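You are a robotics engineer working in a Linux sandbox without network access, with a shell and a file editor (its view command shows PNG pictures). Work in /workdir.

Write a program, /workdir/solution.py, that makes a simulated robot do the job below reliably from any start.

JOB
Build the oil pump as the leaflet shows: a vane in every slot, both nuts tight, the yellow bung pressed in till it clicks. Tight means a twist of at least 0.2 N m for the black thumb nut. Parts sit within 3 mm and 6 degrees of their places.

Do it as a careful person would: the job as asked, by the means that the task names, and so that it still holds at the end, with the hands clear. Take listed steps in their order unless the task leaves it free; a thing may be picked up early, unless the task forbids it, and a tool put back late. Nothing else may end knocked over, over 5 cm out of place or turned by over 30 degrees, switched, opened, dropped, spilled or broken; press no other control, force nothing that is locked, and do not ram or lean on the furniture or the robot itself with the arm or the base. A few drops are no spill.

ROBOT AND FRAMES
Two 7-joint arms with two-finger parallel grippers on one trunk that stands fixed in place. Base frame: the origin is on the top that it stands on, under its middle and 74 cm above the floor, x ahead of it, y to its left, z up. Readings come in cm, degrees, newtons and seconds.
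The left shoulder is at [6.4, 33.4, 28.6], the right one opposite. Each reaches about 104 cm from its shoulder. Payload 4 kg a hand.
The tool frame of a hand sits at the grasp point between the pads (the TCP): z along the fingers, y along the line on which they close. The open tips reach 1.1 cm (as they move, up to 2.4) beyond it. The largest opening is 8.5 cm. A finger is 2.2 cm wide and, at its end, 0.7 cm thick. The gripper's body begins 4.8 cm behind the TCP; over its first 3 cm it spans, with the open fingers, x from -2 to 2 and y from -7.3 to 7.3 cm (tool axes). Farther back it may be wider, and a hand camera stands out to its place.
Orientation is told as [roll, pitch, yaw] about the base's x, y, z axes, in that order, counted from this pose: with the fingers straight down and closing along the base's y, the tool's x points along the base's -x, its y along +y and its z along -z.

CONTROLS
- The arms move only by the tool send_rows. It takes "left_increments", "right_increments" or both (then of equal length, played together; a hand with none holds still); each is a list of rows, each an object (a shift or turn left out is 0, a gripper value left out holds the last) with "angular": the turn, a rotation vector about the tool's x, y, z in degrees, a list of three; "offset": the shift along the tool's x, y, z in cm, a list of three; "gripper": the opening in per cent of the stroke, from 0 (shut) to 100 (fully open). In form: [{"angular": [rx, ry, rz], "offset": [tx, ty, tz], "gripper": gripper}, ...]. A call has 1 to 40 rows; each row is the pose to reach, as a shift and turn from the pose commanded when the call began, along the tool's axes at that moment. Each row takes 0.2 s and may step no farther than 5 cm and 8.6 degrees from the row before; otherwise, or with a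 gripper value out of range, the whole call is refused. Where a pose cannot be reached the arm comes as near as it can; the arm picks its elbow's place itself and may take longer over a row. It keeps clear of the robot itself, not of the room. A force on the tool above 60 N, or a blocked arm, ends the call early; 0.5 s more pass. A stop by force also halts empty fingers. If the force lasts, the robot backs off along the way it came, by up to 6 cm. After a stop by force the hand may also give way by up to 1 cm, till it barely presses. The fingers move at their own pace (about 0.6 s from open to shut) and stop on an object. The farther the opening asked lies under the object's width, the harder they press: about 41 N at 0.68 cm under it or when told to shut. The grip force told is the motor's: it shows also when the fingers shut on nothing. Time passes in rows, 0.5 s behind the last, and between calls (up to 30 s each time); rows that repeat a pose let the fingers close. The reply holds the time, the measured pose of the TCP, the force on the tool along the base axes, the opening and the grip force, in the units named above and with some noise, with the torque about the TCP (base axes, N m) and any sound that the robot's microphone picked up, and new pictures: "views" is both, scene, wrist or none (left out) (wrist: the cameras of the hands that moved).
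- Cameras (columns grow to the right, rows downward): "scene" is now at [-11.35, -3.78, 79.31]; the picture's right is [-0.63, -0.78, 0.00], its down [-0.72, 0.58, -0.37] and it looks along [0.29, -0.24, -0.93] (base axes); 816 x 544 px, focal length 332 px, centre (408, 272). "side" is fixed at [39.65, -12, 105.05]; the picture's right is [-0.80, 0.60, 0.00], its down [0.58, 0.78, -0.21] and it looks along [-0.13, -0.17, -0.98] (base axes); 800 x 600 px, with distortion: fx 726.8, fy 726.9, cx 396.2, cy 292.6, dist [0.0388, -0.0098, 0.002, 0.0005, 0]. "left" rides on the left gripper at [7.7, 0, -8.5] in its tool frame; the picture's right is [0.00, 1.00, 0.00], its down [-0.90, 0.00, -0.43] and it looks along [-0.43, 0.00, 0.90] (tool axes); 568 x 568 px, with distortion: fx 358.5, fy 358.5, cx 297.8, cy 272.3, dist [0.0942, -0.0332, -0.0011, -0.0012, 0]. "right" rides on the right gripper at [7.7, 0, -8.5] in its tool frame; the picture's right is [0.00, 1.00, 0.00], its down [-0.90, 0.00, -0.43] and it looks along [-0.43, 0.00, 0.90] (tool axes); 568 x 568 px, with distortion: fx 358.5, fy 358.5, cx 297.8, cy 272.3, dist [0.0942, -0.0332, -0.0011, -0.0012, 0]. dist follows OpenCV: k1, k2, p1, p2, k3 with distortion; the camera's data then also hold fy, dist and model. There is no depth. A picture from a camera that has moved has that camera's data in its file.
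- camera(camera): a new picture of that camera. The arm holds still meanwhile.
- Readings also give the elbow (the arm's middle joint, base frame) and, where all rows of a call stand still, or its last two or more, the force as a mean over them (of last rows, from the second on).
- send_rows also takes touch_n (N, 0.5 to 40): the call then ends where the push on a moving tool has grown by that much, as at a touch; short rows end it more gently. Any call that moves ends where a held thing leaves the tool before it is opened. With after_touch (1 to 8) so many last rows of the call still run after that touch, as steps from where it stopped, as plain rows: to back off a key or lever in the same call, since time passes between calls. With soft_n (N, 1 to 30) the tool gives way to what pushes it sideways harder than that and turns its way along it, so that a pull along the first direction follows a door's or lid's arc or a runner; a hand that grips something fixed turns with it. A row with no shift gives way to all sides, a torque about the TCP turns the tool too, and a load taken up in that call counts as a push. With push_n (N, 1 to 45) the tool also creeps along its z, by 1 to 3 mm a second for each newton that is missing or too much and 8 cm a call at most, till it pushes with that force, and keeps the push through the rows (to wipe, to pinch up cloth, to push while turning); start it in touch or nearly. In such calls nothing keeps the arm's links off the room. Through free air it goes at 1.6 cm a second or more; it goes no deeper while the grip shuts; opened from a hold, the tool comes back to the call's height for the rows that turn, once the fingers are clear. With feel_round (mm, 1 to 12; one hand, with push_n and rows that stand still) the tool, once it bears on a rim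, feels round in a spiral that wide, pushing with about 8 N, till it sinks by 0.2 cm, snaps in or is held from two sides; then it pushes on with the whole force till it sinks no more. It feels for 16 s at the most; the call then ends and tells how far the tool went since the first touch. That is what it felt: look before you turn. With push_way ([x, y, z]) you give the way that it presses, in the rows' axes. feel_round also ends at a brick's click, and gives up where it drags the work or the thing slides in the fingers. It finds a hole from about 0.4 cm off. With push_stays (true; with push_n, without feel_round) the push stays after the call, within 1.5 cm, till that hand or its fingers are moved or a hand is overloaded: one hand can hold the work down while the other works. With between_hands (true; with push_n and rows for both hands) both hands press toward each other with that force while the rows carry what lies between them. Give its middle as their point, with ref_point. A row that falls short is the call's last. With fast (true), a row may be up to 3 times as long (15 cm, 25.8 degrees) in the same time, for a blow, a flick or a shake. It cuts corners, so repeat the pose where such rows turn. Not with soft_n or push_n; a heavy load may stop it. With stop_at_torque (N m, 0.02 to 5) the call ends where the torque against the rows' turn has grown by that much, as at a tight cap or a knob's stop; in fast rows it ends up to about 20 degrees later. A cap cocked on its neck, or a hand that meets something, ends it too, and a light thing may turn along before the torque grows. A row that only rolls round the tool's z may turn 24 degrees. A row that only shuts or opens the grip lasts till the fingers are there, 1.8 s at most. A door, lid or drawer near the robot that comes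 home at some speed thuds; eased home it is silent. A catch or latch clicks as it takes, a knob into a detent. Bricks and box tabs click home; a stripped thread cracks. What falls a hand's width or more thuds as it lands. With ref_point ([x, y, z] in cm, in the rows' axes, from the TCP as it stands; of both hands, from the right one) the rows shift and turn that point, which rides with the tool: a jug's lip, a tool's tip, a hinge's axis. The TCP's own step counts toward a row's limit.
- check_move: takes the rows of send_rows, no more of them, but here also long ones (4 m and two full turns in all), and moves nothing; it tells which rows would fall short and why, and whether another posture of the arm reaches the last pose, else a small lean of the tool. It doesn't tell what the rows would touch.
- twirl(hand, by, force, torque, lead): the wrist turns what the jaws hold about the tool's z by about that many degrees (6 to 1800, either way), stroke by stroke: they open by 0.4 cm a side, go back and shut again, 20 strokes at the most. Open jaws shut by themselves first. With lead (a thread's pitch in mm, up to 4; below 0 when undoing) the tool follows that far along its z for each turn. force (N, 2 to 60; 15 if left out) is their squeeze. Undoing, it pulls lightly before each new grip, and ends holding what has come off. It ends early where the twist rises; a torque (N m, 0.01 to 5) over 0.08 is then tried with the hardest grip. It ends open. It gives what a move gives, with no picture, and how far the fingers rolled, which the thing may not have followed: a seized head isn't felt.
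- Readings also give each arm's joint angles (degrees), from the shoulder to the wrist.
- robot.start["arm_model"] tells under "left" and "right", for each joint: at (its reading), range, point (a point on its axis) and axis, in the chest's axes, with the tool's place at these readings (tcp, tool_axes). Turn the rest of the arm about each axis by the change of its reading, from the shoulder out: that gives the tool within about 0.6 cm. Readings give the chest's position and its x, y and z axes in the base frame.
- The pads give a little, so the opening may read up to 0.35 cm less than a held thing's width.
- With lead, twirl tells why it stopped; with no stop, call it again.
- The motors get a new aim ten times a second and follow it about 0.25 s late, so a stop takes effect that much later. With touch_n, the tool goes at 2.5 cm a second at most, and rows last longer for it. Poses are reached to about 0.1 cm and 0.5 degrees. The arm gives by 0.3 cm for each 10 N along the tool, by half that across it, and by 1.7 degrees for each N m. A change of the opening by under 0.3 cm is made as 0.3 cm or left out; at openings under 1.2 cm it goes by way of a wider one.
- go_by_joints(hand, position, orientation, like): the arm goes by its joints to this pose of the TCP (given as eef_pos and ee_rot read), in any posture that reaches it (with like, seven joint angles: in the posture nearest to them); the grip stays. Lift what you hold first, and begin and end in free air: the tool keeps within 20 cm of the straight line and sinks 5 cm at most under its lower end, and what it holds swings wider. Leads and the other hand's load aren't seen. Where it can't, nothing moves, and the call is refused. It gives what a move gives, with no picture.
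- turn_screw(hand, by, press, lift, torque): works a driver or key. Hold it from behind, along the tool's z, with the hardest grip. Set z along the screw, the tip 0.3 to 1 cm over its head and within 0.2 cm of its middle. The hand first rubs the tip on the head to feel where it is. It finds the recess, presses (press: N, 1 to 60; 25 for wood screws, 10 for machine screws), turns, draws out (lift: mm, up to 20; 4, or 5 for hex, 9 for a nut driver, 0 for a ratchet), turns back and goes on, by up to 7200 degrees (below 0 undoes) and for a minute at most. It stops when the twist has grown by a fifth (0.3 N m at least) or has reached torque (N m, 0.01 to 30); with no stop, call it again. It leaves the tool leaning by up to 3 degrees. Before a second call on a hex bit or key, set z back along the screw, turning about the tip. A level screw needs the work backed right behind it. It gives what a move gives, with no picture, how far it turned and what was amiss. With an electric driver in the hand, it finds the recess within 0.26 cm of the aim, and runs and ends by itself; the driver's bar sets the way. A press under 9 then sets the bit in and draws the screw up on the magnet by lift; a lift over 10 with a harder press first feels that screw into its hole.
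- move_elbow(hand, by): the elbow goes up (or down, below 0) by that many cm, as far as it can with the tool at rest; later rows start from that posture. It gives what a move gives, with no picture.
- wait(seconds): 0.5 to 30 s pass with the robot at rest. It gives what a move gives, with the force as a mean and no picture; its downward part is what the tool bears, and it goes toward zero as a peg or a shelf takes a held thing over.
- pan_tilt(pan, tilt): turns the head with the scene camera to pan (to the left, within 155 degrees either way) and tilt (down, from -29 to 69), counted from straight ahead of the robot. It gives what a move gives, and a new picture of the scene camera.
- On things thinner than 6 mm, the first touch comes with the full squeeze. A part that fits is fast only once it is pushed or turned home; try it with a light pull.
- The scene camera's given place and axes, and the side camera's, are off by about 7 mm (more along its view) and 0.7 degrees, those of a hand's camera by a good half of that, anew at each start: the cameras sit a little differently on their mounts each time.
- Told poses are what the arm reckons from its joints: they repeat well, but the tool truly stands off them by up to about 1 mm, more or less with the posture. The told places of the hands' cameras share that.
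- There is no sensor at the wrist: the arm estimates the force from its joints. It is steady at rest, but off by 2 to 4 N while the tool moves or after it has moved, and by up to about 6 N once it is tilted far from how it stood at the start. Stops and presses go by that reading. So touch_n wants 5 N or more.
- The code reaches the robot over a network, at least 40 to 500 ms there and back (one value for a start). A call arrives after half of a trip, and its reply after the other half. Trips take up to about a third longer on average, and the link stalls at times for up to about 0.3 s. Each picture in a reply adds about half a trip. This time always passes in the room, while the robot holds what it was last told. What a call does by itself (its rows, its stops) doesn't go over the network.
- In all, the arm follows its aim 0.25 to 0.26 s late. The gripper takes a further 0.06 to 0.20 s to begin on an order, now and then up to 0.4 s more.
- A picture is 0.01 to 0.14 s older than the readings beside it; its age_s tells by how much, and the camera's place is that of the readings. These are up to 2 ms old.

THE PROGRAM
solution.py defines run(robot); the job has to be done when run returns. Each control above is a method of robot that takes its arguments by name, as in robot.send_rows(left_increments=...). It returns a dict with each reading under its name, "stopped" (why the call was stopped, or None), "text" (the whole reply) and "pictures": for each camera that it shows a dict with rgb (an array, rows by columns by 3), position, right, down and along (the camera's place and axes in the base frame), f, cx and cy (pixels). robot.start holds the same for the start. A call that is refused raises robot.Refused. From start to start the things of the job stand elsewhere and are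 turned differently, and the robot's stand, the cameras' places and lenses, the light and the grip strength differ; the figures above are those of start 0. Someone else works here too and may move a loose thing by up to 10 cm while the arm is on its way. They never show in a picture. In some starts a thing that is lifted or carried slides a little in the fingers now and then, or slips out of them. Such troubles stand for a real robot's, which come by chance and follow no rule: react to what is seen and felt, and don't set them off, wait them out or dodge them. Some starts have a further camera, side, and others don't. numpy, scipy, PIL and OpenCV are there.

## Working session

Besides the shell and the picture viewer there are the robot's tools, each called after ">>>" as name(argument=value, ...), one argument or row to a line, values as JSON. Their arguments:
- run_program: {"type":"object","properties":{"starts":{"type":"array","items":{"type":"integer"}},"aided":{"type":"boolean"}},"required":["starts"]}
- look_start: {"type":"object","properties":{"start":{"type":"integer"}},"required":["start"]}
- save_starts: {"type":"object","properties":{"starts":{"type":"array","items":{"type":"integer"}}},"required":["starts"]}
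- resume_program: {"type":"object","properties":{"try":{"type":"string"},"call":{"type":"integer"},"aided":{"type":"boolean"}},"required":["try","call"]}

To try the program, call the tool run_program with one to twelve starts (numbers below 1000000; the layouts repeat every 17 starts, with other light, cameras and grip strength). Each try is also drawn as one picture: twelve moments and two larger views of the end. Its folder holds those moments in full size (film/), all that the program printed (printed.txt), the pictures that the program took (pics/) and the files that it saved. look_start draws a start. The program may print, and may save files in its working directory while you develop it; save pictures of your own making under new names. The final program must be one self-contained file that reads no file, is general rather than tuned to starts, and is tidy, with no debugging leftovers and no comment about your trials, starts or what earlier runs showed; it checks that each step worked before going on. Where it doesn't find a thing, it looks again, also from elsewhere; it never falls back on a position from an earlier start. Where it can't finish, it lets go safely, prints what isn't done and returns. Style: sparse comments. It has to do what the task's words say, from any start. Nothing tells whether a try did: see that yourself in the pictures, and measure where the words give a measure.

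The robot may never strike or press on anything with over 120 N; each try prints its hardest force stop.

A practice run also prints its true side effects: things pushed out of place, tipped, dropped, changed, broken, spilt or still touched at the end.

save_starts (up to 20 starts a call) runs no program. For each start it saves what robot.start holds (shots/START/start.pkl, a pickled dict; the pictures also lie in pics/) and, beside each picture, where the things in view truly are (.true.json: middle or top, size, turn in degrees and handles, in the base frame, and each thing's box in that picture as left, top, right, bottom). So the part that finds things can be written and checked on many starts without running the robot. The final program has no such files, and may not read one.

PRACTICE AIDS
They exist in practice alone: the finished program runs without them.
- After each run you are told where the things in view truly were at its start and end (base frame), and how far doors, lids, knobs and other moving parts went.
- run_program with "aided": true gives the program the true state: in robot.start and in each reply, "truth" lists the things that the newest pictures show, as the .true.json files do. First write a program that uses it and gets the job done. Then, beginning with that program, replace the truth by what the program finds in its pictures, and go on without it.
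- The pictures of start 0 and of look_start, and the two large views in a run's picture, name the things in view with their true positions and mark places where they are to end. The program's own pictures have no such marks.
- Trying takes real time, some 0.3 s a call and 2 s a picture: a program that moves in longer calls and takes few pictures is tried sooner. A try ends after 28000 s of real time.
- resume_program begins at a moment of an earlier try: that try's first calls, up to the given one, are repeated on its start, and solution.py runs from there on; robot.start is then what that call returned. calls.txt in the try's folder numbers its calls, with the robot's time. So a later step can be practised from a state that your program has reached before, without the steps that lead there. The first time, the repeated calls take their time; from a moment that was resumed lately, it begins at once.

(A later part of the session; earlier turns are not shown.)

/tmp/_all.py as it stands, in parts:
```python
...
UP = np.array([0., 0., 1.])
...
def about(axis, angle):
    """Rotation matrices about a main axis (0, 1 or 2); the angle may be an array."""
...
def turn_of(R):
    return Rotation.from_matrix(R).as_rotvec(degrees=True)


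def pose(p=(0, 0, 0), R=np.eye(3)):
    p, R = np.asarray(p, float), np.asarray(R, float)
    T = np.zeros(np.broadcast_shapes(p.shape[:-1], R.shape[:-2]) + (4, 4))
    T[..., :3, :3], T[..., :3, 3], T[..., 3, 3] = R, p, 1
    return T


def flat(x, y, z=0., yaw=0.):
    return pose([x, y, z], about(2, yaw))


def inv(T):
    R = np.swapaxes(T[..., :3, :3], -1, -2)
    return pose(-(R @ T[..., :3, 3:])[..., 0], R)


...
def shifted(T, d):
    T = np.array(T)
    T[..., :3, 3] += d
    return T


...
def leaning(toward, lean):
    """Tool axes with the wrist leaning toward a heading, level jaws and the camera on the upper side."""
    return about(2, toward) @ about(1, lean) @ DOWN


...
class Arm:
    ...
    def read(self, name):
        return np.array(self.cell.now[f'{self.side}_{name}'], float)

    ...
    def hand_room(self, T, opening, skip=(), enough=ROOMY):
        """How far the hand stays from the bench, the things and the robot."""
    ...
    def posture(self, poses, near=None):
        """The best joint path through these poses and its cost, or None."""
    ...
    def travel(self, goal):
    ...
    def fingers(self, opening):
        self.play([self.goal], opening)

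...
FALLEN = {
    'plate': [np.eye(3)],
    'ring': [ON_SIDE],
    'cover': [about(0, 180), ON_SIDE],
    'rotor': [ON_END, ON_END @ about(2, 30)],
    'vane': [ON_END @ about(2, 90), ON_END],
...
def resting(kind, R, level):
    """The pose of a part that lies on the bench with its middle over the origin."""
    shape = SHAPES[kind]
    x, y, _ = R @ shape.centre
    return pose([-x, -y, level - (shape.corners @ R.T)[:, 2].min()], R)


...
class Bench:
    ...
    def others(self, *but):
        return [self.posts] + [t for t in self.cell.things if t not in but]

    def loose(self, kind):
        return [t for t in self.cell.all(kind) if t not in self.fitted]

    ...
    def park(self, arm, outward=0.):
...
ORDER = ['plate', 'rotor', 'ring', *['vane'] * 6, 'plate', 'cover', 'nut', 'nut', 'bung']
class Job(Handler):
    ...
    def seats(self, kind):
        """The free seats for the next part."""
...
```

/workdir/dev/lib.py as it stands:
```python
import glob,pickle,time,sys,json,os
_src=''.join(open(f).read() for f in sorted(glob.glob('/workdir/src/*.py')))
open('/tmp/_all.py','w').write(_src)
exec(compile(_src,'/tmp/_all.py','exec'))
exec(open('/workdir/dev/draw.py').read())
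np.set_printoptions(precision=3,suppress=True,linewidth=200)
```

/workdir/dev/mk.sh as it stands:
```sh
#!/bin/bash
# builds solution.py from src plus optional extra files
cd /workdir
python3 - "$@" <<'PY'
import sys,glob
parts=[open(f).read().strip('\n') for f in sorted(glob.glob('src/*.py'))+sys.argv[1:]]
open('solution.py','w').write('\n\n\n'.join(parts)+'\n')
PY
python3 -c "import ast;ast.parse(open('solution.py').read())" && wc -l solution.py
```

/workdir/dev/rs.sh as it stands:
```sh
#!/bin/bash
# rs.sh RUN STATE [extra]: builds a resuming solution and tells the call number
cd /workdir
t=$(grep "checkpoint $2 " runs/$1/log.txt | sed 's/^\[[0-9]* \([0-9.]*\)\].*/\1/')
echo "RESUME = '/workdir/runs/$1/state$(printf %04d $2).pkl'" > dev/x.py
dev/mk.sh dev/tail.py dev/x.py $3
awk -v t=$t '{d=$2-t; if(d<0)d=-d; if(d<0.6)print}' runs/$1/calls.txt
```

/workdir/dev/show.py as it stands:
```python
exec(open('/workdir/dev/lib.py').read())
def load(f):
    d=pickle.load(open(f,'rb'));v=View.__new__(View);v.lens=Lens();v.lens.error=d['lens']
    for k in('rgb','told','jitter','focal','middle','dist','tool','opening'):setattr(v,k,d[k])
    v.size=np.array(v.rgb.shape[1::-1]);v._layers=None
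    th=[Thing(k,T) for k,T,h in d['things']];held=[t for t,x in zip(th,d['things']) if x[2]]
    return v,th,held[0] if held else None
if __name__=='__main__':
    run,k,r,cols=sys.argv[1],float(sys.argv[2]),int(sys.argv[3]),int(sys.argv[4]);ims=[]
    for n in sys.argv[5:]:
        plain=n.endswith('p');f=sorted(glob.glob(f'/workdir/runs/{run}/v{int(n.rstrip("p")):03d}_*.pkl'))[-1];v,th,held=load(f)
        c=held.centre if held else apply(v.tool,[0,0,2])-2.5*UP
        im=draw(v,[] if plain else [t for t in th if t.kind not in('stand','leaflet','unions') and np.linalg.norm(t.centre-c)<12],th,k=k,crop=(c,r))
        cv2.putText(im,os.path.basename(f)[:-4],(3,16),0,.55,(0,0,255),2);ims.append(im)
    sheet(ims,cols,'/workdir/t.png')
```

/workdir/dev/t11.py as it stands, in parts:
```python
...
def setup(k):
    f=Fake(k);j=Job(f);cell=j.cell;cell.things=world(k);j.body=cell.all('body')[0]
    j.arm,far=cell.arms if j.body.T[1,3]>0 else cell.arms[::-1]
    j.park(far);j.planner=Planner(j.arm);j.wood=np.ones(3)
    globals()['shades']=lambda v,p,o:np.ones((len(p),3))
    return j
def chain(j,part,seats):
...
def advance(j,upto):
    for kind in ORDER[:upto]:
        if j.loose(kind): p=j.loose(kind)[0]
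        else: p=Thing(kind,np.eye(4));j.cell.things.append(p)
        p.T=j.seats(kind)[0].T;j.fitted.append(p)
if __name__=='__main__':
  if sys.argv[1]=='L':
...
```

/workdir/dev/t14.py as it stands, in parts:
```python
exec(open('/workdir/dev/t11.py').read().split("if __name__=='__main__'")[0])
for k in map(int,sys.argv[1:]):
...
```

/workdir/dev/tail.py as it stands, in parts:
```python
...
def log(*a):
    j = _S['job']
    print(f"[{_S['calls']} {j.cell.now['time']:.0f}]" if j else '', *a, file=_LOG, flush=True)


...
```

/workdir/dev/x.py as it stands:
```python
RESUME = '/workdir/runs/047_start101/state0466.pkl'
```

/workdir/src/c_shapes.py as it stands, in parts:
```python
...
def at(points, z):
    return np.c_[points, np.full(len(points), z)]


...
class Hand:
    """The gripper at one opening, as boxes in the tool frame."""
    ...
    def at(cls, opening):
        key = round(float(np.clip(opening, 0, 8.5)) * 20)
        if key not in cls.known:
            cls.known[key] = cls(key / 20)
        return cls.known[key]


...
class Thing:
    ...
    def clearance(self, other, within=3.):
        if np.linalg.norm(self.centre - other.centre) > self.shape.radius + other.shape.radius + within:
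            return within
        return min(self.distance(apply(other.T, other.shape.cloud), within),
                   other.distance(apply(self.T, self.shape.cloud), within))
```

>>> run_program(
  starts=[104,106,108,116,109,111],
)

```text
start 104: the program ran to its end; ended at 1174 s after 501 calls; force stops 0; side effects: none; picture: runs/049_start104/film.png
truly, at the start (base frame, cm): port plate middle [15.0, 77.5, 2.2], turned -90.0 degrees; port plate middle [24.0, 77.5, 2.2], turned -90.0 degrees; pump rotor middle [20.2, 40.9, 1.2], turned 177.0 degrees; cam ring middle [8.8, 64.5, 1.2], turned 120.0 degrees; pump vane middle [16.5, 30.2, 1.8], turned 0.0 degrees; pump vane middle [16.5, 26.0, 1.8], turned 0.0 degrees; pump vane middle [16.5, 21.8, 1.8], turned 0.0 degrees; pump vane middle [24.0, 30.2, 1.8], turned 0.0 degrees; pump vane middle [24.0, 26.0, 1.8], turned 0.0 degrees; pump vane middle [24.0, 21.8, 1.8], turned 0.0 degrees; pump cover middle [2.2, 46.8, 0.9], turned -172.0 degrees; black thumb nut middle [20.3, 62.9, 0.8], turned 54.0 degrees; black thumb nut middle [20.2, 32.0, 0.8], turned -172.0 degrees; priming bung middle [6.9, 21.0, 1.0], turned -158.0 degrees; pump leaflet middle [47.6, 50.5, 13.3], turned -83.0 degrees; pen pot middle [52.0, 13.0, 4.9], turned -90.0 degrees
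truly, at the end (base frame, cm): port plate middle [18.5, 51.0, 3.1], turned 90.0 degrees; port plate middle [18.5, 51.0, 6.1], turned 90.0 degrees; pump rotor middle [18.5, 51.0, 4.6], turned -150.0 degrees; cam ring middle [18.5, 51.0, 4.6], turned 90.0 degrees; pump vane middle [17.2, 51.8, 4.6], turned 150.0 degrees; pump vane middle [18.5, 49.3, 4.6], turned 90.0 degrees; pump vane middle [19.8, 51.8, 4.6], turned 31.0 degrees; pump vane middle [18.5, 52.5, 4.6], turned 90.0 degrees; pump vane middle [17.2, 50.3, 4.6], turned 30.0 degrees; pump cover middle [18.5, 51.0, 7.2], turned 90.0 degrees; black thumb nut middle [18.5, 55.0, 8.3], turned -172.0 degrees; black thumb nut middle [18.5, 47.0, 8.3], turned 144.0 degrees; priming bung middle [18.5, 51.0, 8.2], turned -104.0 degrees; box leaflet middle [44.9, -25.0, 13.3], turned -90.0 degrees; pump leaflet middle [47.6, 50.5, 13.3], turned -83.0 degrees; spares box left back ear middle [23.9, -28.2, 0.2], turned to 0.0 degrees (shut 90.0, open 0.0)
truly, parts that move: spares box left back ear turns from 90 (shut) to 0 (open) degrees: 0 at the start, 0 to 0 on the way, 0 at the end; spares box inner wall turns from 90 (shut) to 0 (open) degrees: 0 at the start, 0 to 0 on the way, 0 at the end; spares box right front ear turns from 90 (shut) to 0 (open) degrees: -0 at the start, -0 to -0 on the way, -0 at the end; spares box wall top turns from 90 (shut) to 0 (open) degrees: -0 at the start, -0 to -0 on the way, -0 at the end

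start 106: the program ran to its end; ended at 1072 s after 352 calls; force stops 0; side effects: none; picture: runs/049_start106/film.png
truly, at the start (base frame, cm): port plate middle [20.0, -72.5, 2.2], turned 90.0 degrees; port plate middle [11.0, -72.5, 2.2], turned 90.0 degrees; pump rotor middle [8.7, -52.7, 1.2], turned 46.0 degrees; cam ring middle [30.7, -73.6, 1.2], turned 82.0 degrees; pump vane middle [18.5, -25.2, 1.8], turned -180.0 degrees; pump vane middle [18.5, -21.0, 1.8], turned -180.0 degrees; pump vane middle [18.5, -16.8, 1.8], turned -180.0 degrees; pump vane middle [11.0, -25.2, 1.8], turned -180.0 degrees; pump vane middle [11.0, -21.0, 1.8], turned -180.0 degrees; pump vane middle [11.0, -16.8, 1.8], turned -180.0 degrees; pump cover middle [16.6, -58.6, 0.9], turned 97.0 degrees; black thumb nut middle [17.6, -11.4, 0.8], turned 80.0 degrees; black thumb nut middle [25.7, -32.7, 0.8], turned -42.0 degrees; priming bung middle [28.3, -38.7, 1.0], turned -138.0 degrees
truly, at the end (base frame, cm): port plate middle [20.0, -72.5, 2.2], turned 90.0 degrees; port plate middle [16.5, -46.0, 3.1], turned 90.0 degrees; pump rotor middle [16.5, -46.0, 4.6], turned 30.0 degrees; cam ring middle [16.5, -46.0, 4.6], turned -90.0 degrees; pump vane middle [16.5, -47.6, 4.6], turned 90.0 degrees; pump vane middle [16.5, -44.4, 4.6], turned 90.0 degrees; pump vane middle [17.9, -46.8, 4.6], turned 150.0 degrees; pump vane middle [17.9, -45.2, 4.6], turned -149.0 degrees; pump vane middle [16.7, -28.4, 0.6], turned 139.0 degrees; pump vane middle [9.7, -36.0, 0.3], turned 65.0 degrees; pump cover middle [16.6, -58.6, 0.9], turned 97.0 degrees; black thumb nut middle [17.6, -11.4, 0.8], turned 80.0 degrees; black thumb nut middle [25.7, -32.7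, 0.8], turned -42.0 degrees; priming bung middle [28.3, -38.7, 1.0], turned -138.0 degrees; spares box right back ear middle [30.9, 33.2, 0.2], turned to 0.0 degrees (shut 90.0, open 0.0); spares box right side middle [30.9, 23.3, 0.2], turned to 0.0 degrees (shut 90.0, open 0.0)
truly, parts that move: spares box right side turns from 90 (shut) to 0 (open) degrees: 0 at the start, 0 to 0 on the way, 0 at the end; spares box inner wall turns from 90 (shut) to 0 (open) degrees: 0 at the start, 0 to 0 on the way, 0 at the end; spares box wall top turns from 90 (shut) to 0 (open) degrees: -0 at the start, -0 to -0 on the way, -0 at the end; spares box left front ear turns from 90 (shut) to 0 (open) degrees: -0 at the start, -0 to -0 on the way, -0 at the end; spares box right front ear turns from 90 (shut) to 0 (open) degrees: -0 at the start, -0 to -0 on the way, -0 at the end; spares box right lid wing turns from 90 (shut) to 0 (open) degrees: 0 at the start, 0 to 0 on the way, 0 at the end; spares box right back ear turns from 90 (shut) to 0 (open) degrees: 0 at the start, 0 to 0 on the way, 0 at the end
Not done: vane, vane, plate, cover, nut, nut, bung (no way to grip the vane).

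start 108: the program ran to its end; ended at 1317 s after 513 calls; force stops 0; side effects: none; picture: runs/049_start108/film.png
truly, at the start (base frame, cm): port plate middle [15.0, 77.5, 2.2], turned -90.0 degrees; port plate middle [24.0, 77.5, 2.2], turned -90.0 degrees; pump rotor middle [1.8, 68.9, 1.2], turned -143.0 degrees; cam ring middle [27.7, 54.2, 1.2], turned 167.0 degrees; pump vane middle [16.5, 30.2, 1.8], turned 0.0 degrees; pump vane middle [16.5, 26.0, 1.8], turned 0.0 degrees; pump vane middle [16.5, 21.8, 1.8], turned 0.0 degrees; pump vane middle [24.0, 30.2, 1.8], turned 0.0 degrees; pump vane middle [24.0, 26.0, 1.8], turned 0.0 degrees; pump vane middle [24.0, 21.8, 1.8], turned 0.0 degrees; pump cover middle [9.1, 43.1, 0.9], turned 4.0 degrees; black thumb nut middle [5.7, 53.7, 0.8], turned 25.0 degrees; black thumb nut middle [23.3, 38.8, 0.8], turned 92.0 degrees; priming bung middle [32.9, 21.1, 1.0], turned 144.0 degrees; pump leaflet middle [49.1, 48.3, 13.3], turned -87.0 degrees; pen pot middle [52.0, 13.0, 4.9], turned -90.0 degrees
truly, at the end (base frame, cm): port plate middle [18.5, 51.0, 3.1], turned 90.0 degrees; port plate middle [18.5, 51.0, 6.1], turned 89.0 degrees; pump rotor middle [18.5, 51.0, 4.6], turned 90.0 degrees; cam ring middle [18.5, 51.0, 4.6], turned -90.0 degrees; pump vane middle [17.2, 51.7, 4.6], turned 149.0 degrees; pump vane middle [18.5, 52.5, 4.6], turned 90.0 degrees; pump vane middle [19.8, 50.2, 4.6], turned -30.0 degrees; pump vane middle [19.8, 51.7, 4.6], turned 30.0 degrees; pump vane middle [17.3, 50.2, 4.6], turned 30.0 degrees; pump vane middle [18.5, 49.4, 4.6], turned 90.0 degrees; pump cover middle [18.5, 51.0, 7.2], turned 90.0 degrees; black thumb nut middle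 [18.5, 47.0, 8.3], turned -134.0 degrees; black thumb nut middle [18.5, 55.0, 8.3], turned 31.0 degrees; priming bung middle [18.5, 51.0, 8.2], turned 162.0 degrees; box leaflet middle [44.9, -25.0, 13.3], turned -90.0 degrees; pump leaflet middle [49.1, 48.3, 13.3], turned -87.0 degrees
truly, parts that move: spares box left side turns from 90 (shut) to 0 (open) degrees: 0 at the start, 0 to 0 on the way, 0 at the end; spares box inner wall turns from 90 (shut) to 0 (open) degrees: 0 at the start, 0 to 0 on the way, 0 at the end; spares box right front ear turns from 90 (shut) to 0 (open) degrees: -0 at the start, -0 to -0 on the way, -0 at the end; spares box wall top turns from 90 (shut) to 0 (open) degrees: -0 at the start, -0 to -0 on the way, -0 at the end; spares box left front ear turns from 90 (shut) to 0 (open) degrees: -0 at the start, -0 to -0 on the way, -0 at the end

start 116: the program ran to its end; ended at 1319 s after 500 calls; force stops 0; side effects: none; picture: runs/049_start116/film.png
truly, at the start (base frame, cm): port plate middle [20.0, -62.5, 2.2], turned 90.0 degrees; port plate middle [11.0, -62.5, 2.2], turned 90.0 degrees; pump rotor middle [29.4, -56.0, 1.2], turned -79.0 degrees; cam ring middle [24.4, -37.5, 1.2], turned 127.0 degrees; pump vane middle [18.5, -15.2, 1.8], turned -180.0 degrees; pump vane middle [18.5, -11.0, 1.8], turned -180.0 degrees; pump vane middle [18.5, -6.8, 1.8], turned -180.0 degrees; pump vane middle [11.0, -15.2, 1.8], turned -180.0 degrees; pump vane middle [11.0, -11.0, 1.8], turned -180.0 degrees; pump vane middle [11.0, -6.8, 1.8], turned -180.0 degrees; black thumb nut middle [35.3, -40.5, 0.8], turned 76.0 degrees; black thumb nut middle [35.3, -26.8, 0.8], turned -150.0 degrees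; priming bung middle [15.6, -22.4, 1.0], turned 67.0 degrees
truly, at the end (base frame, cm): port plate middle [16.6, -36.0, 6.1], turned 90.0 degrees; port plate middle [16.5, -36.0, 3.1], turned 90.0 degrees; pump rotor middle [16.5, -36.0, 4.6], turned 149.0 degrees; cam ring middle [16.5, -36.0, 4.6], turned 90.0 degrees; pump vane middle [17.8, -36.8, 4.6], turned 149.0 degrees; pump vane middle [17.8, -35.3, 4.6], turned -150.0 degrees; pump vane middle [15.2, -35.2, 4.6], turned 149.0 degrees; pump vane middle [15.2, -36.8, 4.6], turned -150.0 degrees; pump vane middle [16.5, -37.6, 4.6], turned 91.0 degrees; pump vane middle [16.5, -34.4, 4.6], turned 89.0 degrees; pump cover middle [16.5, -36.0, 7.2], turned 90.0 degrees; black thumb nut middle [16.5, -32.0, 8.3], turned 50.0 degrees; black thumb nut middle [16.5, -40.0, 8.3], turned -33.0 degrees; priming bung middle [16.5, -36.0, 8.2], turned 9.0 degrees; spares box right side middle [30.9, 33.3, 0.2], turned to 0.0 degrees (shut 90.0, open 0.0); spares box right front ear middle [30.9, 23.2, 0.2], turned to -0.0 degrees (shut 90.0, open 0.0)
truly, parts that move: spares box right side turns from 90 (shut) to 0 (open) degrees: 0 at the start, 0 to 0 on the way, 0 at the end; spares box right front ear turns from 90 (shut) to 0 (open) degrees: -0 at the start, -0 to -0 on the way, -0 at the end; spares box right back ear turns from 90 (shut) to 0 (open) degrees: 0 at the start, 0 to 0 on the way, 0 at the end; spares box inner wall turns from 90 (shut) to 0 (open) degrees: 0 at the start, 0 to 0 on the way, 0 at the end; spares box wall top turns from 90 (shut) to 0 (open) degrees: -0 at the start, -0 to -0 on the way, -0 at the end; spares box front wall turns from 90 (shut) to 0 (open) degrees: -0 at the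 start, -0 to -0 on the way, -0 at the end

start 109: the program ran to its end; ended at 1355 s after 489 calls; force stops 0; side effects: none; picture: runs/049_start109/film.png
truly, at the start (base frame, cm): port plate middle [20.0, -72.5, 2.2], turned 90.0 degrees; port plate middle [11.0, -72.5, 2.2], turned 90.0 degrees; pump rotor middle [8.4, -51.4, 1.2], turned 148.0 degrees; cam ring middle [28.2, -46.8, 1.2], turned -39.0 degrees; pump vane middle [18.5, -25.2, 1.8], turned -180.0 degrees; pump vane middle [18.5, -21.0, 1.8], turned -180.0 degrees; pump vane middle [18.5, -16.8, 1.8], turned -180.0 degrees; pump vane middle [11.0, -25.2, 1.8], turned -180.0 degrees; pump vane middle [11.0, -21.0, 1.8], turned -180.0 degrees; pump vane middle [11.0, -16.8, 1.8], turned -180.0 degrees; pump cover middle [18.2, -60.9, 0.9], turned -117.0 degrees; black thumb nut middle [36.5, -58.8, 0.8], turned 137.0 degrees; black thumb nut middle [22.9, -34.5, 0.8], turned 128.0 degrees; priming bung middle [24.4, -15.7, 1.0], turned -71.0 degrees; spares box right front ear middle [30.9, 13.2, 0.2], turned to -0.0 degrees (shut 90.0, open 0.0); spares box inner wall middle [21.0, 8.3, 0.2], turned to 0.0 degrees (shut 90.0, open 0.0)
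truly, at the end (base frame, cm): port plate middle [16.5, -46.0, 6.1], turned -90.0 degrees; port plate middle [16.5, -46.0, 3.1], turned 90.0 degrees; pump rotor middle [16.5, -46.0, 4.6], turned 150.0 degrees; cam ring middle [16.5, -46.0, 4.6], turned -90.0 degrees; pump vane middle [16.5, -47.5, 4.6], turned 90.0 degrees; pump vane middle [16.6, -44.4, 4.6], turned 90.0 degrees; pump vane middle [17.9, -46.8, 4.6], turned 150.0 degrees; pump vane middle [17.9, -45.2, 4.6], turned -150.0 degrees; pump vane middle [15.2, -45.2, 4.6], turned 148.0 degrees; pump vane middle [15.2, -46.8, 4.6], turned -150.0 degrees; pump cover middle [16.5, -46.0, 7.2], turned -90.0 degrees; black thumb nut middle [16.5, -50.0, 8.3], turned 135.0 degrees; black thumb nut middle [16.5, -42.0, 8.3], turned 18.0 degrees; priming bung middle [16.5, -46.0, 8.2], turned 70.0 degrees; spares box right back ear middle [30.9, 33.2, 0.2], turned to 0.0 degrees (shut 90.0, open 0.0); spares box right side middle [30.9, 23.3, 0.2], turned to 0.0 degrees (shut 90.0, open 0.0)
truly, parts that move: spares box right front ear turns from 90 (shut) to 0 (open) degrees: -0 at the start, -0 to -0 on the way, -0 at the end; spares box inner wall turns from 90 (shut) to 0 (open) degrees: 0 at the start, 0 to 0 on the way, 0 at the end; spares box right back ear turns from 90 (shut) to 0 (open) degrees: 0 at the start, 0 to 0 on the way, 0 at the end; spares box right side turns from 90 (shut) to 0 (open) degrees: 0 at the start, 0 to 0 on the way, 0 at the end; spares box wall top turns from 90 (shut) to 0 (open) degrees: -0 at the start, -0 to -0 on the way, -0 at the end; spares box left front ear turns from 90 (shut) to 0 (open) degrees: -0 at the start, -0 to -0 on the way, -0 at the end

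start 111: the program ran to its end; ended at 1111 s after 472 calls; force stops 0; side effects: none; picture: runs/049_start111/film.png
truly, at the start (base frame, cm): port plate middle [15.0, 77.5, 2.2], turned -90.0 degrees; port plate middle [24.0, 77.5, 2.2], turned -90.0 degrees; pump rotor middle [3.4, 66.7, 1.2], turned 109.0 degrees; cam ring middle [18.2, 64.9, 1.2], turned -175.0 degrees; pump vane middle [16.5, 30.2, 1.8], turned 0.0 degrees; pump vane middle [16.5, 26.0, 1.8], turned 0.0 degrees; pump vane middle [16.5, 21.8, 1.8], turned 0.0 degrees; pump vane middle [24.0, 30.2, 1.8], turned 0.0 degrees; pump vane middle [24.0, 26.0, 1.8], turned 0.0 degrees; pump vane middle [24.0, 21.8, 1.8], turned 0.0 degrees; pump cover middle [8.7, 53.8, 0.9], turned -72.0 degrees; black thumb nut middle [12.2, 12.3, 0.8], turned 7.0 degrees; black thumb nut middle [25.0, 39.0, 0.8], turned -13.0 degrees; priming bung middle [20.3, 20.3, 1.0], turned -160.0 degrees; pen pot middle [52.0, 13.0, 4.9], turned -90.0 degrees; box leaflet middle [44.9, -25.0, 13.3], turned -90.0 degrees
truly, at the end (base frame, cm): port plate middle [18.5, 50.9, 6.1], turned 90.0 degrees; port plate middle [18.5, 51.0, 3.1], turned 90.0 degrees; pump rotor middle [18.5, 51.0, 4.6], turned -29.0 degrees; cam ring middle [18.5, 51.0, 4.6], turned -90.0 degrees; pump vane middle [17.2, 51.7, 4.6], turned 152.0 degrees; pump vane middle [18.5, 52.5, 4.6], turned 91.0 degrees; pump vane middle [19.9, 50.3, 4.6], turned -30.0 degrees; pump vane middle [19.8, 51.8, 4.6], turned 31.0 degrees; pump vane middle [17.1, 50.2, 4.6], turned 30.0 degrees; pump vane middle [18.5, 49.4, 4.6], turned 92.0 degrees; pump cover middle [18.5, 51.0, 7.2], turned -90.0 degrees; black thumb nut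 middle [18.5, 47.0, 8.3], turned 36.0 degrees; black thumb nut middle [18.5, 55.0, 8.3], turned -58.0 degrees; priming bung middle [18.5, 51.0, 8.2], turned -35.0 degrees; box leaflet middle [44.9, -25.0, 13.3], turned -90.0 degrees; pump leaflet middle [46.0, 56.6, 13.3], turned -98.0 degrees
truly, parts that move: spares box left back ear turns from 90 (shut) to 0 (open) degrees: 0 at the start, 0 to 0 on the way, 0 at the end; spares box inner wall turns from 90 (shut) to 0 (open) degrees: 0 at the start, 0 to 0 on the way, 0 at the end; spares box right front ear turns from 90 (shut) to 0 (open) degrees: -0 at the start, -0 to -0 on the way, -0 at the end; spares box wall top turns from 90 (shut) to 0 (open) degrees: -0 at the start, -0 to -0 on the way, -0 at the end
```

```bash
cd /workdir; for k in 104 108 116 109 111; do echo "== $k"; grep -E "\*\*|twist|EXC|relay|drag|STOP|end cpu|found|set down|proves" runs/049_start$k/log.txt | cut -c1-130; done; echo; grep -E "sight.*vane" runs/049_start104/log.txt | cut -c1-120
```

```text
== 104
[358 824]   twist 0.231 bite 46 calls 19
[375 843]   twist 0.329 bite 46 calls 16
[376 844]   proves True
[474 1114]   twist 0.286 bite 46 calls 17
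[475 1115]   proves True
[501 1174] end cpu 77 fitted 14
== 108
[238 577] plan cover STOP cost 9.7 lean 30 drop 0.00 open 8.24 cpu 7
[375 959]   twist 0.282 bite 46 calls 18
[376 960]   proves True
[492 1268]   twist 0.303 bite 46 calls 17
[493 1270]   proves True
[513 1316] end cpu 76 fitted 14
== 116
[374 961]   twist 0.304 bite 46 calls 17
[375 962]   proves True
[476 1267]   twist 0.279 bite 45 calls 20
[477 1268]   proves True
[500 1319] end cpu 61 fitted 14
== 109
[365 974]   twist 0.308 bite 46 calls 15
[366 976]   proves True
[465 1288]   twist 0.288 bite 46 calls 16
[466 1290]   proves True
[489 1355] end cpu 60 fitted 14
== 111
[352 806]   twist 0.286 bite 46 calls 16
[353 808]   proves True
[450 1064]   twist 0.297 bite 46 calls 18
[451 1065]   proves True
[472 1111] end cpu 68 fitted 14

[112 242]   sight 23 vane True 0.68 [0. 0. 0. 0. 0. 0.] z 3.4
[131 286]   sight 26 vane True 0.23 [0. 0. 0. 0. 0. 0.] z 3.4
[150 319]   sight 29 vane True 0.43 [0. 0. 0. 0. 0. 0.] z 3.4
[172 368]   sight 32 vane True 0.37 [0. 0. 0. 0. 0. 0.] z 3.4
[190 410]   sight 35 vane True 0.28 [0. 0. 0. 0. 0. 0.] z 3.4
[214 455]   sight 38 vane True 0.43 [0. 0. 0. 0. 0. 0.] z 3.4
```

```bash
cd /workdir && awk '{n=substr($1,2)+0} n>=130' runs/049_start106/log.txt | grep -v "register\|settle\|lower\|  hold" | cut -c1-190 | head -110
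```

```text
[132 342]   sight 26 vane True 0.52 [0. 0. 0. 0. 0. 0.] z 3.4
[132 342] == checkpoint 132 vane
[132 342] plan vane final cost 6.1 lean 20 drop 1.48 open 1.90 cpu 2
[136 354]   confirm 27 vane True 0.43 [-0.04 -0.02  0.02 -0.01  0.   -0.06]
[141 363]   held vane 0.52 34.1 [ 0.03  0.    0.03  0.   -0.21  0.  ]
[157 396]   sight 29 vane True 0.66 [0. 0. 0. 0. 0. 0.] z 3.4
[157 396] == checkpoint 157 vane
[157 396] plan vane final cost 7.6 lean 40 drop 1.51 open 1.90 cpu 3
[161 419]   confirm 30 vane True 0.74 [-0.09  0.02  0.01 -0.01 -0.    0.07]
[166 428]   held vane 0.48 33.8 [-0.    0.    0.01  0.    0.1   0.  ]
[183 464]   sight 32 vane True 0.51 [0. 0. 0. 0. 0. 0.] z 3.4
[183 464] == checkpoint 183 vane
[183 464] plan vane final cost 7.0 lean 40 drop 1.36 open 1.90 cpu 2
[187 486]   confirm 33 vane True 0.8 [-0.    0.05  0.04 -0.01 -0.01  0.34]
[192 495]   held vane 0.48 33.9 [ 0.    0.   -0.01  0.   -0.01  0.  ]
[196 501]    lost at [ 13.3  -23.28  11.79] go_by_joints 0.0 stopped (right hand): the held thing left the tool; the commanded pose is now the measured one []
[196 501] !! call Lost the vane slipped out of the fingers
[196 501] ** recover the vane slipped out of the fingers
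[201 509] !! travel Blocked no free way for the arm
[204 518]   suspects [34, 35, 36] [ 13. -23.] [(array([ 16.7, -28.4,   0.6]), 90, np.float64(0.59))] cpu 7 []
[211 543]   suspects [37, 38, 39] [ 17. -28.] [(array([ 16.6, -28.4,   0.6]), 90, np.float64(0.78))] cpu 1 []
[211 543]   found vane [ 16.64 -28.41   0.58] 90 0.78 
[211 543] == checkpoint 211 vane
[211 543] plan vane final cost 7.1 lean 35 drop 1.13 open 1.90 cpu 2
[213 551]   confirm 40 vane True 0.76 [ 0.05  0.03 -0.03 -0.01  0.01 -0.1 ]
[218 560]   held vane 0.52 34.0 [-0.08  0.    0.02  0.   -0.29  0.  ]
[226 580]    lost at [ 18.84 -38.17  12.85] go_by_joints 0.0 stopped (right hand): the held thing left the tool; the commanded pose is now the measured one ['heard: thud']
[226 580] !! call Lost the vane slipped out of the fingers
[226 580] ** recover the vane slipped out of the fingers
[233 596]   suspects [41, 42, 43] [ 19. -38.] [] cpu 11 []
[240 618]   suspects [44, 45, 46] [ 32. -38.] [] cpu 9 []
[247 641]   suspects [47, 48, 49] [ 25. -27.] [] cpu 8 []
[250 652] !! travel Blocked no free way for the arm
[252 657] !! travel Blocked no free way for the arm
[254 665]   suspects [50, 51, 52] [ 12. -27.] [(array([ 10.1, -35.6,   0.9]), 51, np.float64(0.37)), (array([ 11.1, -27.3,   0.3]), 90, np.float64(0.27))] cpu 10 []
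[262 691]   suspects [53, 54, 55] [ 10. -36.] [(array([  9.7, -36.2,   0.3]), 90, np.float64(0.68))] cpu 1 []
[262 691]   found vane [  9.7  -36.16   0.29] 90 0.68 
[262 691] == checkpoint 262 vane
[262 691] plan NONE vane [  9.7  -36.16   0.29] 90
[264 696]   confirm 56 vane True 0.66 [ 0.06  0.25  0.    0.    0.   -7.4 ]
[264 696]   drag False
[282 733] pots [array([-17. ,  -7.5])]
[285 752]   relay False
[285 752]   drag False
[285 752] !! add Trouble no way to grip the vane
[285 752] ** recover no way to grip the vane
[285 752] == checkpoint 285 vane
[285 752] plan NONE vane [  9.72 -36.05   0.3 ] 90
[288 765]   confirm 64 vane True 0.72 [-0.   -0.04  0.    0.   -0.    0.28]
[288 765]   drag False
[291 781]   relay False
[291 781]   drag False
[291 781] !! add Trouble no way to grip the vane
[291 781] ** recover no way to grip the vane
[291 781] == checkpoint 291 vane
[291 781] plan NONE vane [  9.72 -36.08   0.3 ] 90
[294 794]   confirm 65 vane True 0.74 [ 0.02  0.05  0.    0.   -0.   -1.22]
[294 794]   drag False
[297 810]   relay False
[297 810]   drag False
[297 810] !! add Trouble no way to grip the vane
[297 810] ** recover no way to grip the vane
[297 810] == checkpoint 297 vane
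[297 810] plan NONE vane [  9.72 -36.06   0.3 ] 90
[300 823]   confirm 66 vane True 0.74 [ 0.01 -0.02  0.    0.   -0.    0.42]
[300 823]   drag False
[303 839]   relay False
[303 839]   drag False
[303 839] !! add Trouble no way to grip the vane
[303 839] ** recover no way to grip the vane
[303 839] == checkpoint 303 vane
[303 839] plan NONE vane [  9.73 -36.07   0.3 ] 90
[306 852]   confirm 67 vane True 0.75 [ 0.   -0.02  0.    0.   -0.    0.45]
[306 852]   drag False
[309 868]   relay False
[309 868]   drag False
[309 868] !! add Trouble no way to grip the vane
[309 868] ** recover no way to grip the vane
[309 868] == checkpoint 309 vane
[309 868] plan NONE vane [  9.74 -36.08   0.3 ] 90
[312 881]   confirm 68 vane True 0.75 [ 0.   -0.01  0.    0.   -0.   -0.19]
[312 881]   drag False
[315 897]   relay False
[315 897]   drag False
[315 897] !! add Trouble no way to grip the vane
[315 897] ** recover no way to grip the vane
[315 897] == checkpoint 315 vane
[315 897] plan NONE vane [  9.74 -36.09   0.3 ] 90
[318 910]   confirm 69 vane True 0.74 [-0.03  0.02  0.    0.   -0.   -0.21]
[318 910]   drag False
[321 926]   relay False
[321 926]   drag False
[321 926] !! add Trouble no way to grip the vane
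[321 926] ** recover no way to grip the vane
[321 926] == checkpoint 321 vane
[321 926] plan NONE vane [  9.71 -36.08   0.31] 90
[324 939]   confirm 70 vane True 0.74 [ 0.03 -0.01  0.    0.   -0.   -0.13]
[324 939]   drag False
[327 954]   relay False
[327 954]   drag False
[327 954] !! add Trouble no way to grip the vane
[327 954] ** recover no way to grip the vane
[327 954] == checkpoint 327 vane
[327 954] plan NONE vane [  9.74 -36.09   0.31] 90
[330 968]   confirm 71 vane True 0.73 [ 0.01  0.01  0.    0.   -0.    0.02]
[330 968]   drag False
[333 983]   relay False
[333 983]   drag False
[333 983] !! add Trouble no way to grip the vane
[333 983] ** recover no way to grip the vane
```

```bash
cd /workdir && cat > /tmp/s.py <<'E'
exec(open('/workdir/dev/show.py').read().split("if __name__")[0])
ims=[]
for n in ('053','055','056','064'):
    v,th,held=load(sorted(glob.glob(f'/workdir/runs/049_start106/v{n}_*.pkl'))[-1])
    ims.append(cv2.cvtColor(np.ascontiguousarray(v.rgb).astype(np.uint8),cv2.COLOR_RGB2BGR))
cv2.imwrite('/workdir/t.png',np.vstack([np.hstack(ims[:2]),np.hstack(ims[2:])]))
E
python3 /tmp/s.py
```

```text
(no output)
```

View /workdir/t.png

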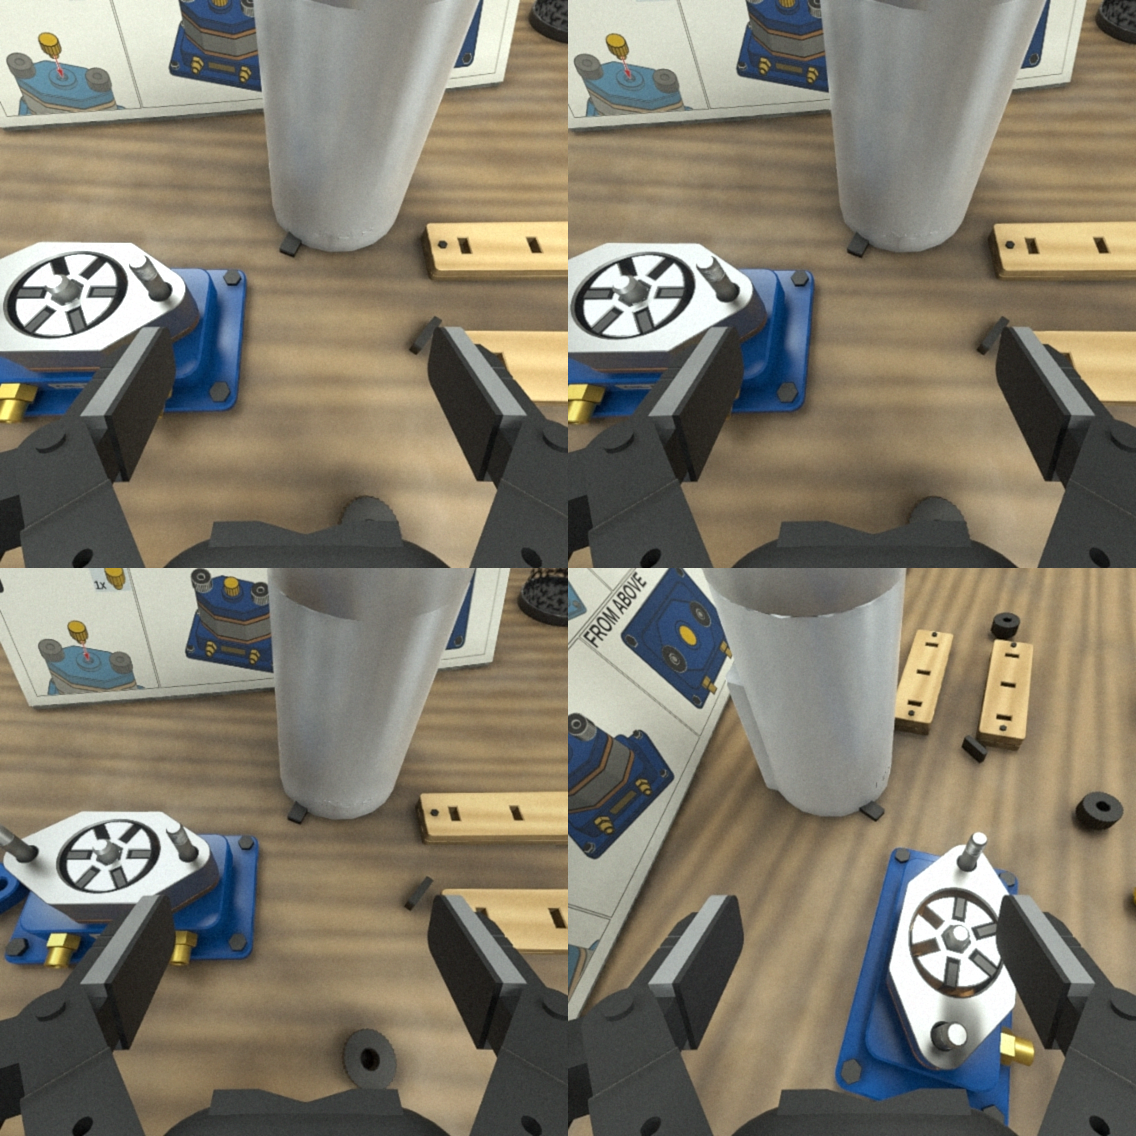

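```bash
cd /workdir && cat > dev/t20.py <<'E'
# which landings round the arm's foot can be recovered
exec(open('/workdir/dev/t11.py').read().split("if __name__=='__main__'")[0])
kind=sys.argv[1]
for k in map(int,sys.argv[2:]):
    rng=np.random.default_rng(k);j=setup(k);advance(j,ORDER.index(kind)+(3 if kind=='vane' else 0))
    part=j.loose(kind)[0];seats=j.seats(kind)
    for r in (6,7,8.5,10.5):
        out=[]
        for a in (-100,-60,-25,15,60):
            R=FALLEN[kind][0]
            p=j.arm.foot+about(2,a*np.sign(-j.arm.foot[1]))@(r,0,0)
            part.T=flat(*p[:2],0,rng.uniform(0,360))@resting(kind,R,0)
            if min(part.clearance(t) for t in j.others(part))<0.02: out.append(f'{a}: -');continue
            w,msg=chain(j,part,seats)
            out.append(f'{a}: {msg}')
        print(k,r,' | '.join(out),flush=True)
E
(timeout 550 python3 dev/t20.py vane 4 > /tmp/a.txt 2>&1 &  timeout 550 python3 dev/t20.py vane 0 > /tmp/b.txt 2>&1; wait); cat /tmp/a.txt /tmp/b.txt
```

```text
4 6 -100:  NONE 4s | -60:  NONE 4s | -25: - | 15: - | 60: -
4 7 -100:  NONE 4s | -60:  NONE 4s | -25:  NONE 2s | 15:  NONE 4s | 60: -
4 8.5 -100: w2.3c10+w1.1c9+w0.5c5 4s | -60: drag[-1.25 -2.17]+drag[-0.65 -2.41]+w2.3c9+w1.1c9+w0.5c5 7s | -25: drag[2.17 1.25]+w2.3c10+w1.1c9+w0.5c5 6s | 15: w2.3c10+w1.1c9+w0.5c5 4s | 60: -
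4 10.5 -100: w1.1c10+w0.5c5 1s | -60: - | -25: w2.3c11+w1.1c9+w0.5c5 3s | 15: w1.1c10+w0.5c5 1s | 60: -
0 6 -100: - | -60: - | -25: - | 15: - | 60:  NONE 4s
0 7 -100:  NONE 3s | -60:  NONE 3s | -25: - | 15: - | 60:  NONE 3s
0 8.5 -100: w1.1c10+w0.5c6 1s | -60: drag[-1.25 -2.17]+w2.3c9+w1.1c9+w0.5c6 5s | -25: - | 15: - | 60: w1.1c10+w0.5c6 1s
0 10.5 -100: w1.1c11+w0.5c6 1s | -60: - | -25: - | 15: - | 60: w1.1c13+w0.5c6 1s
```

```bash
cd /workdir && grep -n "class Hand" -A42 src/c_shapes.py | cut -c1-160; cat src/a_geom.py | grep -n -A8 "def leaning\|def pairs"; ls dev; grep -rn "check_move" dev/*.py | head
```

```text
189:class Hand:
190-    """The gripper at one opening, as boxes in the tool frame."""
191-    known = {}
192-
193-    def __init__(self, opening):
194-        y, tip = opening / 2, tip_reach(opening)
195-        crank = np.array([5.4 + 0.11 * opening, -6.3 - 0.27 * opening])
196-        boxes = []
197-
198-        def link(a, b, half_x, r):
199-            a, b = np.array(a), np.array(b)
200-            R = about(0, np.degrees(np.arctan2(b[1] - a[1], b[0] - a[0])))
201-            boxes.append((pose([0, *(a + b) / 2], R), [half_x, np.linalg.norm(b - a) / 2 + 0.7 * r, r]))
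202-
203-        def block(x0, x1, y0, y1, z0, z1):
204-            boxes.append((pose([(x0 + x1) / 2, (y0 + y1) / 2, (z0 + z1) / 2]), [(x1 - x0) / 2, abs(y1 - y0) / 2, (z1 - z0) / 2]))
205-
206-        for s in (1, -1):
207-            block(-1.1, 1.1, s * y, s * (y + 0.65), tip - 3.75, tip)
208-        for s in (1, -1):
209-            block(-1.1, 1.1, s * (y + 0.5), s * (y + 1.25), tip - 4.3, tip - 0.7)
210-            link((s * (y + 0.7), tip - 4.45), (s * 1.3, -7.7), 1.95, 0.65)
211-            link((s * (y + 0.8), tip - 4.5), (s * (y + 2.6), tip - 5.1), 1.35, 0.6)
212-            link((s * (y + 2.55), tip - 5.1), (s * crank[0], crank[1]), 1.35, 0.65)
213-            link((s * crank[0], crank[1]), (s * 3, -8.4), 0.8, 0.6)
214-        block(-2, 2, -2.2, 2.2, -7, -4.8)
215-        block(-2, 2, -3.8, 3.8, -9.5, -6.5)
216-        block(-3.6, 3.6, -3.6, 3.6, -24, -9.3)
217-        block(-5.8, -3.6, -1.7, 1.7, -12.5, -8.2)
218-        block(3.6, 8.3, -4.7, 4.7, -16.2, -13.8)
219-        boxes.append((pose([8.15, 0, -9.75], about(1, -25.6)), [1.55, 1.4, 1.25]))
220-        self.poses, self.half = np.array([b[0] for b in boxes]), np.array([b[1] for b in boxes])
221-        self.solids = [box(-h, h, T, 1.) for T, h in zip(self.poses, self.half)]
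222-        points = np.vstack([np.vstack([s.corners, s.edges[:, :3]]) for s in self.solids])
223-        self.cloud = points[np.unique((points / 0.5).round(), axis=0, return_index=True)[1]]
224-        self.pads = Shape([box(-h, h, T) for T, h in zip(self.poses[:2], self.half[:2])])
225-        self.front = Shape(self.solids[:14])
226-
227-    @classmethod
228-    def at(cls, opening):
229-        key = round(float(np.clip(opening, 0, 8.5)) * 20)
230-        if key not in cls.known:
231-            cls.known[key] = cls(key / 20)
125:def leaning(toward, lean):
126-    """Tool axes with the wrist leaning toward a heading, level jaws and the camera on the upper side."""
127-    return about(2, toward) @ about(1, lean) @ DOWN
128-
129-
130:def pairs(*values):
131-    return [g.ravel() for g in np.meshgrid(*values, indexing='ij')]
132-
133-
ba0.py
base0.py
chaos.py
draw.py
ed.py
fake.py
fit3.pkl
fit5.pkl
fit6.pkl
k0.py
lg.sh
lib.py
mk.sh
mont.py
ortho0.py
rs.sh
show.py
show2.py
show3.py
survey0.py
t10.py
t11.py
t12.py
t13.py
t13.sh
t14.py
t15.py
t16.py
t17.py
t18.py
t19.py
t20.py
t4.py
t5.py
t6.py
t7.py
t8.py
t9.py
tail.py
x.py
x1.py
x10.py
x11.py
x2.py
x3.py
x4.py
x5.py
x6.py
x7.py
x8.py
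x9.py
xb.py
xr.py
```

```bash
cd /workdir && cat > dev/xc.py <<'E'
def probe_ways(j, arm, bearing):
    out = about(2, bearing) @ (1., 0, 0)
    found = []
    for name, lean, spin in (('normal', 45, 0), ('normal', 60, 0), ('under', 50, 180), ('side', 40, 90), ('side', 55, 90), ('side', 55, -90), ('side', 40, -90)):
        R = leaning(bearing, lean) @ about(2, spin)
        if (R @ UP) @ out > 0:
            R = leaning(bearing, -lean) @ about(2, spin)
        cloud = Hand.at(0).cloud @ R.T
        p = arm.foot + out * (9 - (cloud @ out).min()) + UP * (0.6 - cloud[:, 2].min())
        T = pose(p, R)
        path = np.array([shifted(T, 3 * UP), T, shifted(T, -4.5 * out)])
        f = arm.posture(path)
        if f and arm.hand_room(path[0], 0) > 0.5:
            found.append((name, lean, spin, f[0][0], T, out))
    return found


def experiment(j):
    arm = j.arm
    arm.fingers(0)
    for bearing in (-10, -70):
        for name, lean, spin, q, T, out in probe_ways(j, arm, bearing):
            try:
                arm.travel(q)
            except Trouble as e:
                log('skip', bearing, name, lean, spin, e)
                continue
            rs = np.arange(9, 3.9, -0.25)
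            poses = np.array([shifted(T, (r - 9) * out) for r in rs])
            rows = [dict(offset=M[:3, 3].tolist(), angular=turn_of(M[:3, :3]).tolist()) for M in inv(arm.goal) @ poses]
            r = j.cell.robot.check_move(**{f'{arm.side}_increments': rows})
            log(bearing, name, lean, spin, r['text'][:700].replace('\n', ' | '))
E
cat > /tmp/s.py <<'E'
exec(open('/workdir/dev/t19.py').read().split("if __name__=='__main__':\n    j,f=load")[0])
exec(open('/workdir/dev/xc.py').read())
j,f=load('/workdir/runs/049_start106/state0262.pkl',4)
other,=[a for a in j.cell.arms if a is not j.arm];j.park(other)
for b in (20,0,-10,-25,-40,-70,-90): print(b,[w[:3] for w in probe_ways(j,j.arm,b)])
E
python3 /tmp/s.py
```

```text
20 [('normal', 45, 0), ('under', 50, 180), ('side', 40, 90), ('side', 55, 90), ('side', 55, -90), ('side', 40, -90)]
0 [('normal', 45, 0), ('under', 50, 180), ('side', 40, 90), ('side', 55, 90), ('side', 55, -90), ('side', 40, -90)]
-10 [('normal', 45, 0), ('under', 50, 180), ('side', 40, 90), ('side', 55, 90), ('side', 55, -90), ('side', 40, -90)]
-25 [('side', 40, 90), ('side', 55, 90), ('side', 55, -90), ('side', 40, -90)]
-40 []
-70 [('normal', 45, 0), ('under', 50, 180), ('side', 40, 90), ('side', 55, 90), ('side', 55, -90), ('side', 40, -90)]
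-90 [('normal', 45, 0), ('under', 50, 180), ('side', 40, 90), ('side', 55, 90), ('side', 55, -90), ('side', 40, -90)]
```

```bash
cd /workdir && dev/rs.sh 049_start106 262 dev/xc.py
```

```text
2777 solution.py
247 691.4 s go_by_joints
```

>>> resume_program(
  try="049_start106",
  call=247,
)

```text
start 106: the program ran to its end; ended at 791 s after 34 calls; force stops 0; side effects: none; picture: runs/050_start106/film.png
truly, at the start (base frame, cm): port plate middle [20.0, -72.5, 2.2], turned 90.0 degrees; port plate middle [11.0, -72.5, 2.2], turned 90.0 degrees; pump rotor middle [8.7, -52.7, 1.2], turned 46.0 degrees; cam ring middle [30.7, -73.6, 1.2], turned 82.0 degrees; pump vane middle [18.5, -25.2, 1.8], turned -180.0 degrees; pump vane middle [18.5, -21.0, 1.8], turned -180.0 degrees; pump vane middle [18.5, -16.8, 1.8], turned -180.0 degrees; pump vane middle [11.0, -25.2, 1.8], turned -180.0 degrees; pump vane middle [11.0, -21.0, 1.8], turned -180.0 degrees; pump vane middle [11.0, -16.8, 1.8], turned -180.0 degrees; pump cover middle [16.6, -58.6, 0.9], turned 97.0 degrees; black thumb nut middle [17.6, -11.4, 0.8], turned 80.0 degrees; black thumb nut middle [25.7, -32.7, 0.8], turned -42.0 degrees; priming bung middle [28.3, -38.7, 1.0], turned -138.0 degrees
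truly, at the end (base frame, cm): port plate middle [20.0, -72.5, 2.2], turned 90.0 degrees; port plate middle [16.5, -46.0, 3.1], turned 90.0 degrees; pump rotor middle [16.5, -46.0, 4.6], turned 32.0 degrees; cam ring middle [16.5, -46.0, 4.6], turned -90.0 degrees; pump vane middle [16.5, -47.6, 4.6], turned 90.0 degrees; pump vane middle [16.5, -44.4, 4.6], turned 91.0 degrees; pump vane middle [17.9, -46.8, 4.6], turned 151.0 degrees; pump vane middle [17.8, -45.2, 4.6], turned -149.0 degrees; pump vane middle [15.2, -26.2, 0.3], turned 112.0 degrees; pump vane middle [9.5, -35.8, 0.3], turned -80.0 degrees; pump cover middle [16.6, -58.6, 0.9], turned 97.0 degrees; black thumb nut middle [17.6, -11.4, 0.8], turned 80.0 degrees; black thumb nut middle [25.7, -32.7, 0.8], turned -42.0 degrees; priming bung middle [28.3, -38.7, 1.0], turned -138.0 degrees; pump leaflet middle [-13.4, -39.8, 13.3], turned 98.0 degrees; spares box right side middle [30.9, 23.3, 0.2], turned to 0.0 degrees (shut 90.0, open 0.0)
truly, parts that move: spares box right side turns from 90 (shut) to 0 (open) degrees: 0 at the start, 0 to 0 on the way, 0 at the end; spares box inner wall turns from 90 (shut) to 0 (open) degrees: 0 at the start, 0 to 0 on the way, 0 at the end; spares box wall top turns from 90 (shut) to 0 (open) degrees: -0 at the start, -0 to -0 on the way, -0 at the end; spares box left front ear turns from 90 (shut) to 0 (open) degrees: -0 at the start, -0 to -0 on the way, -0 at the end
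```

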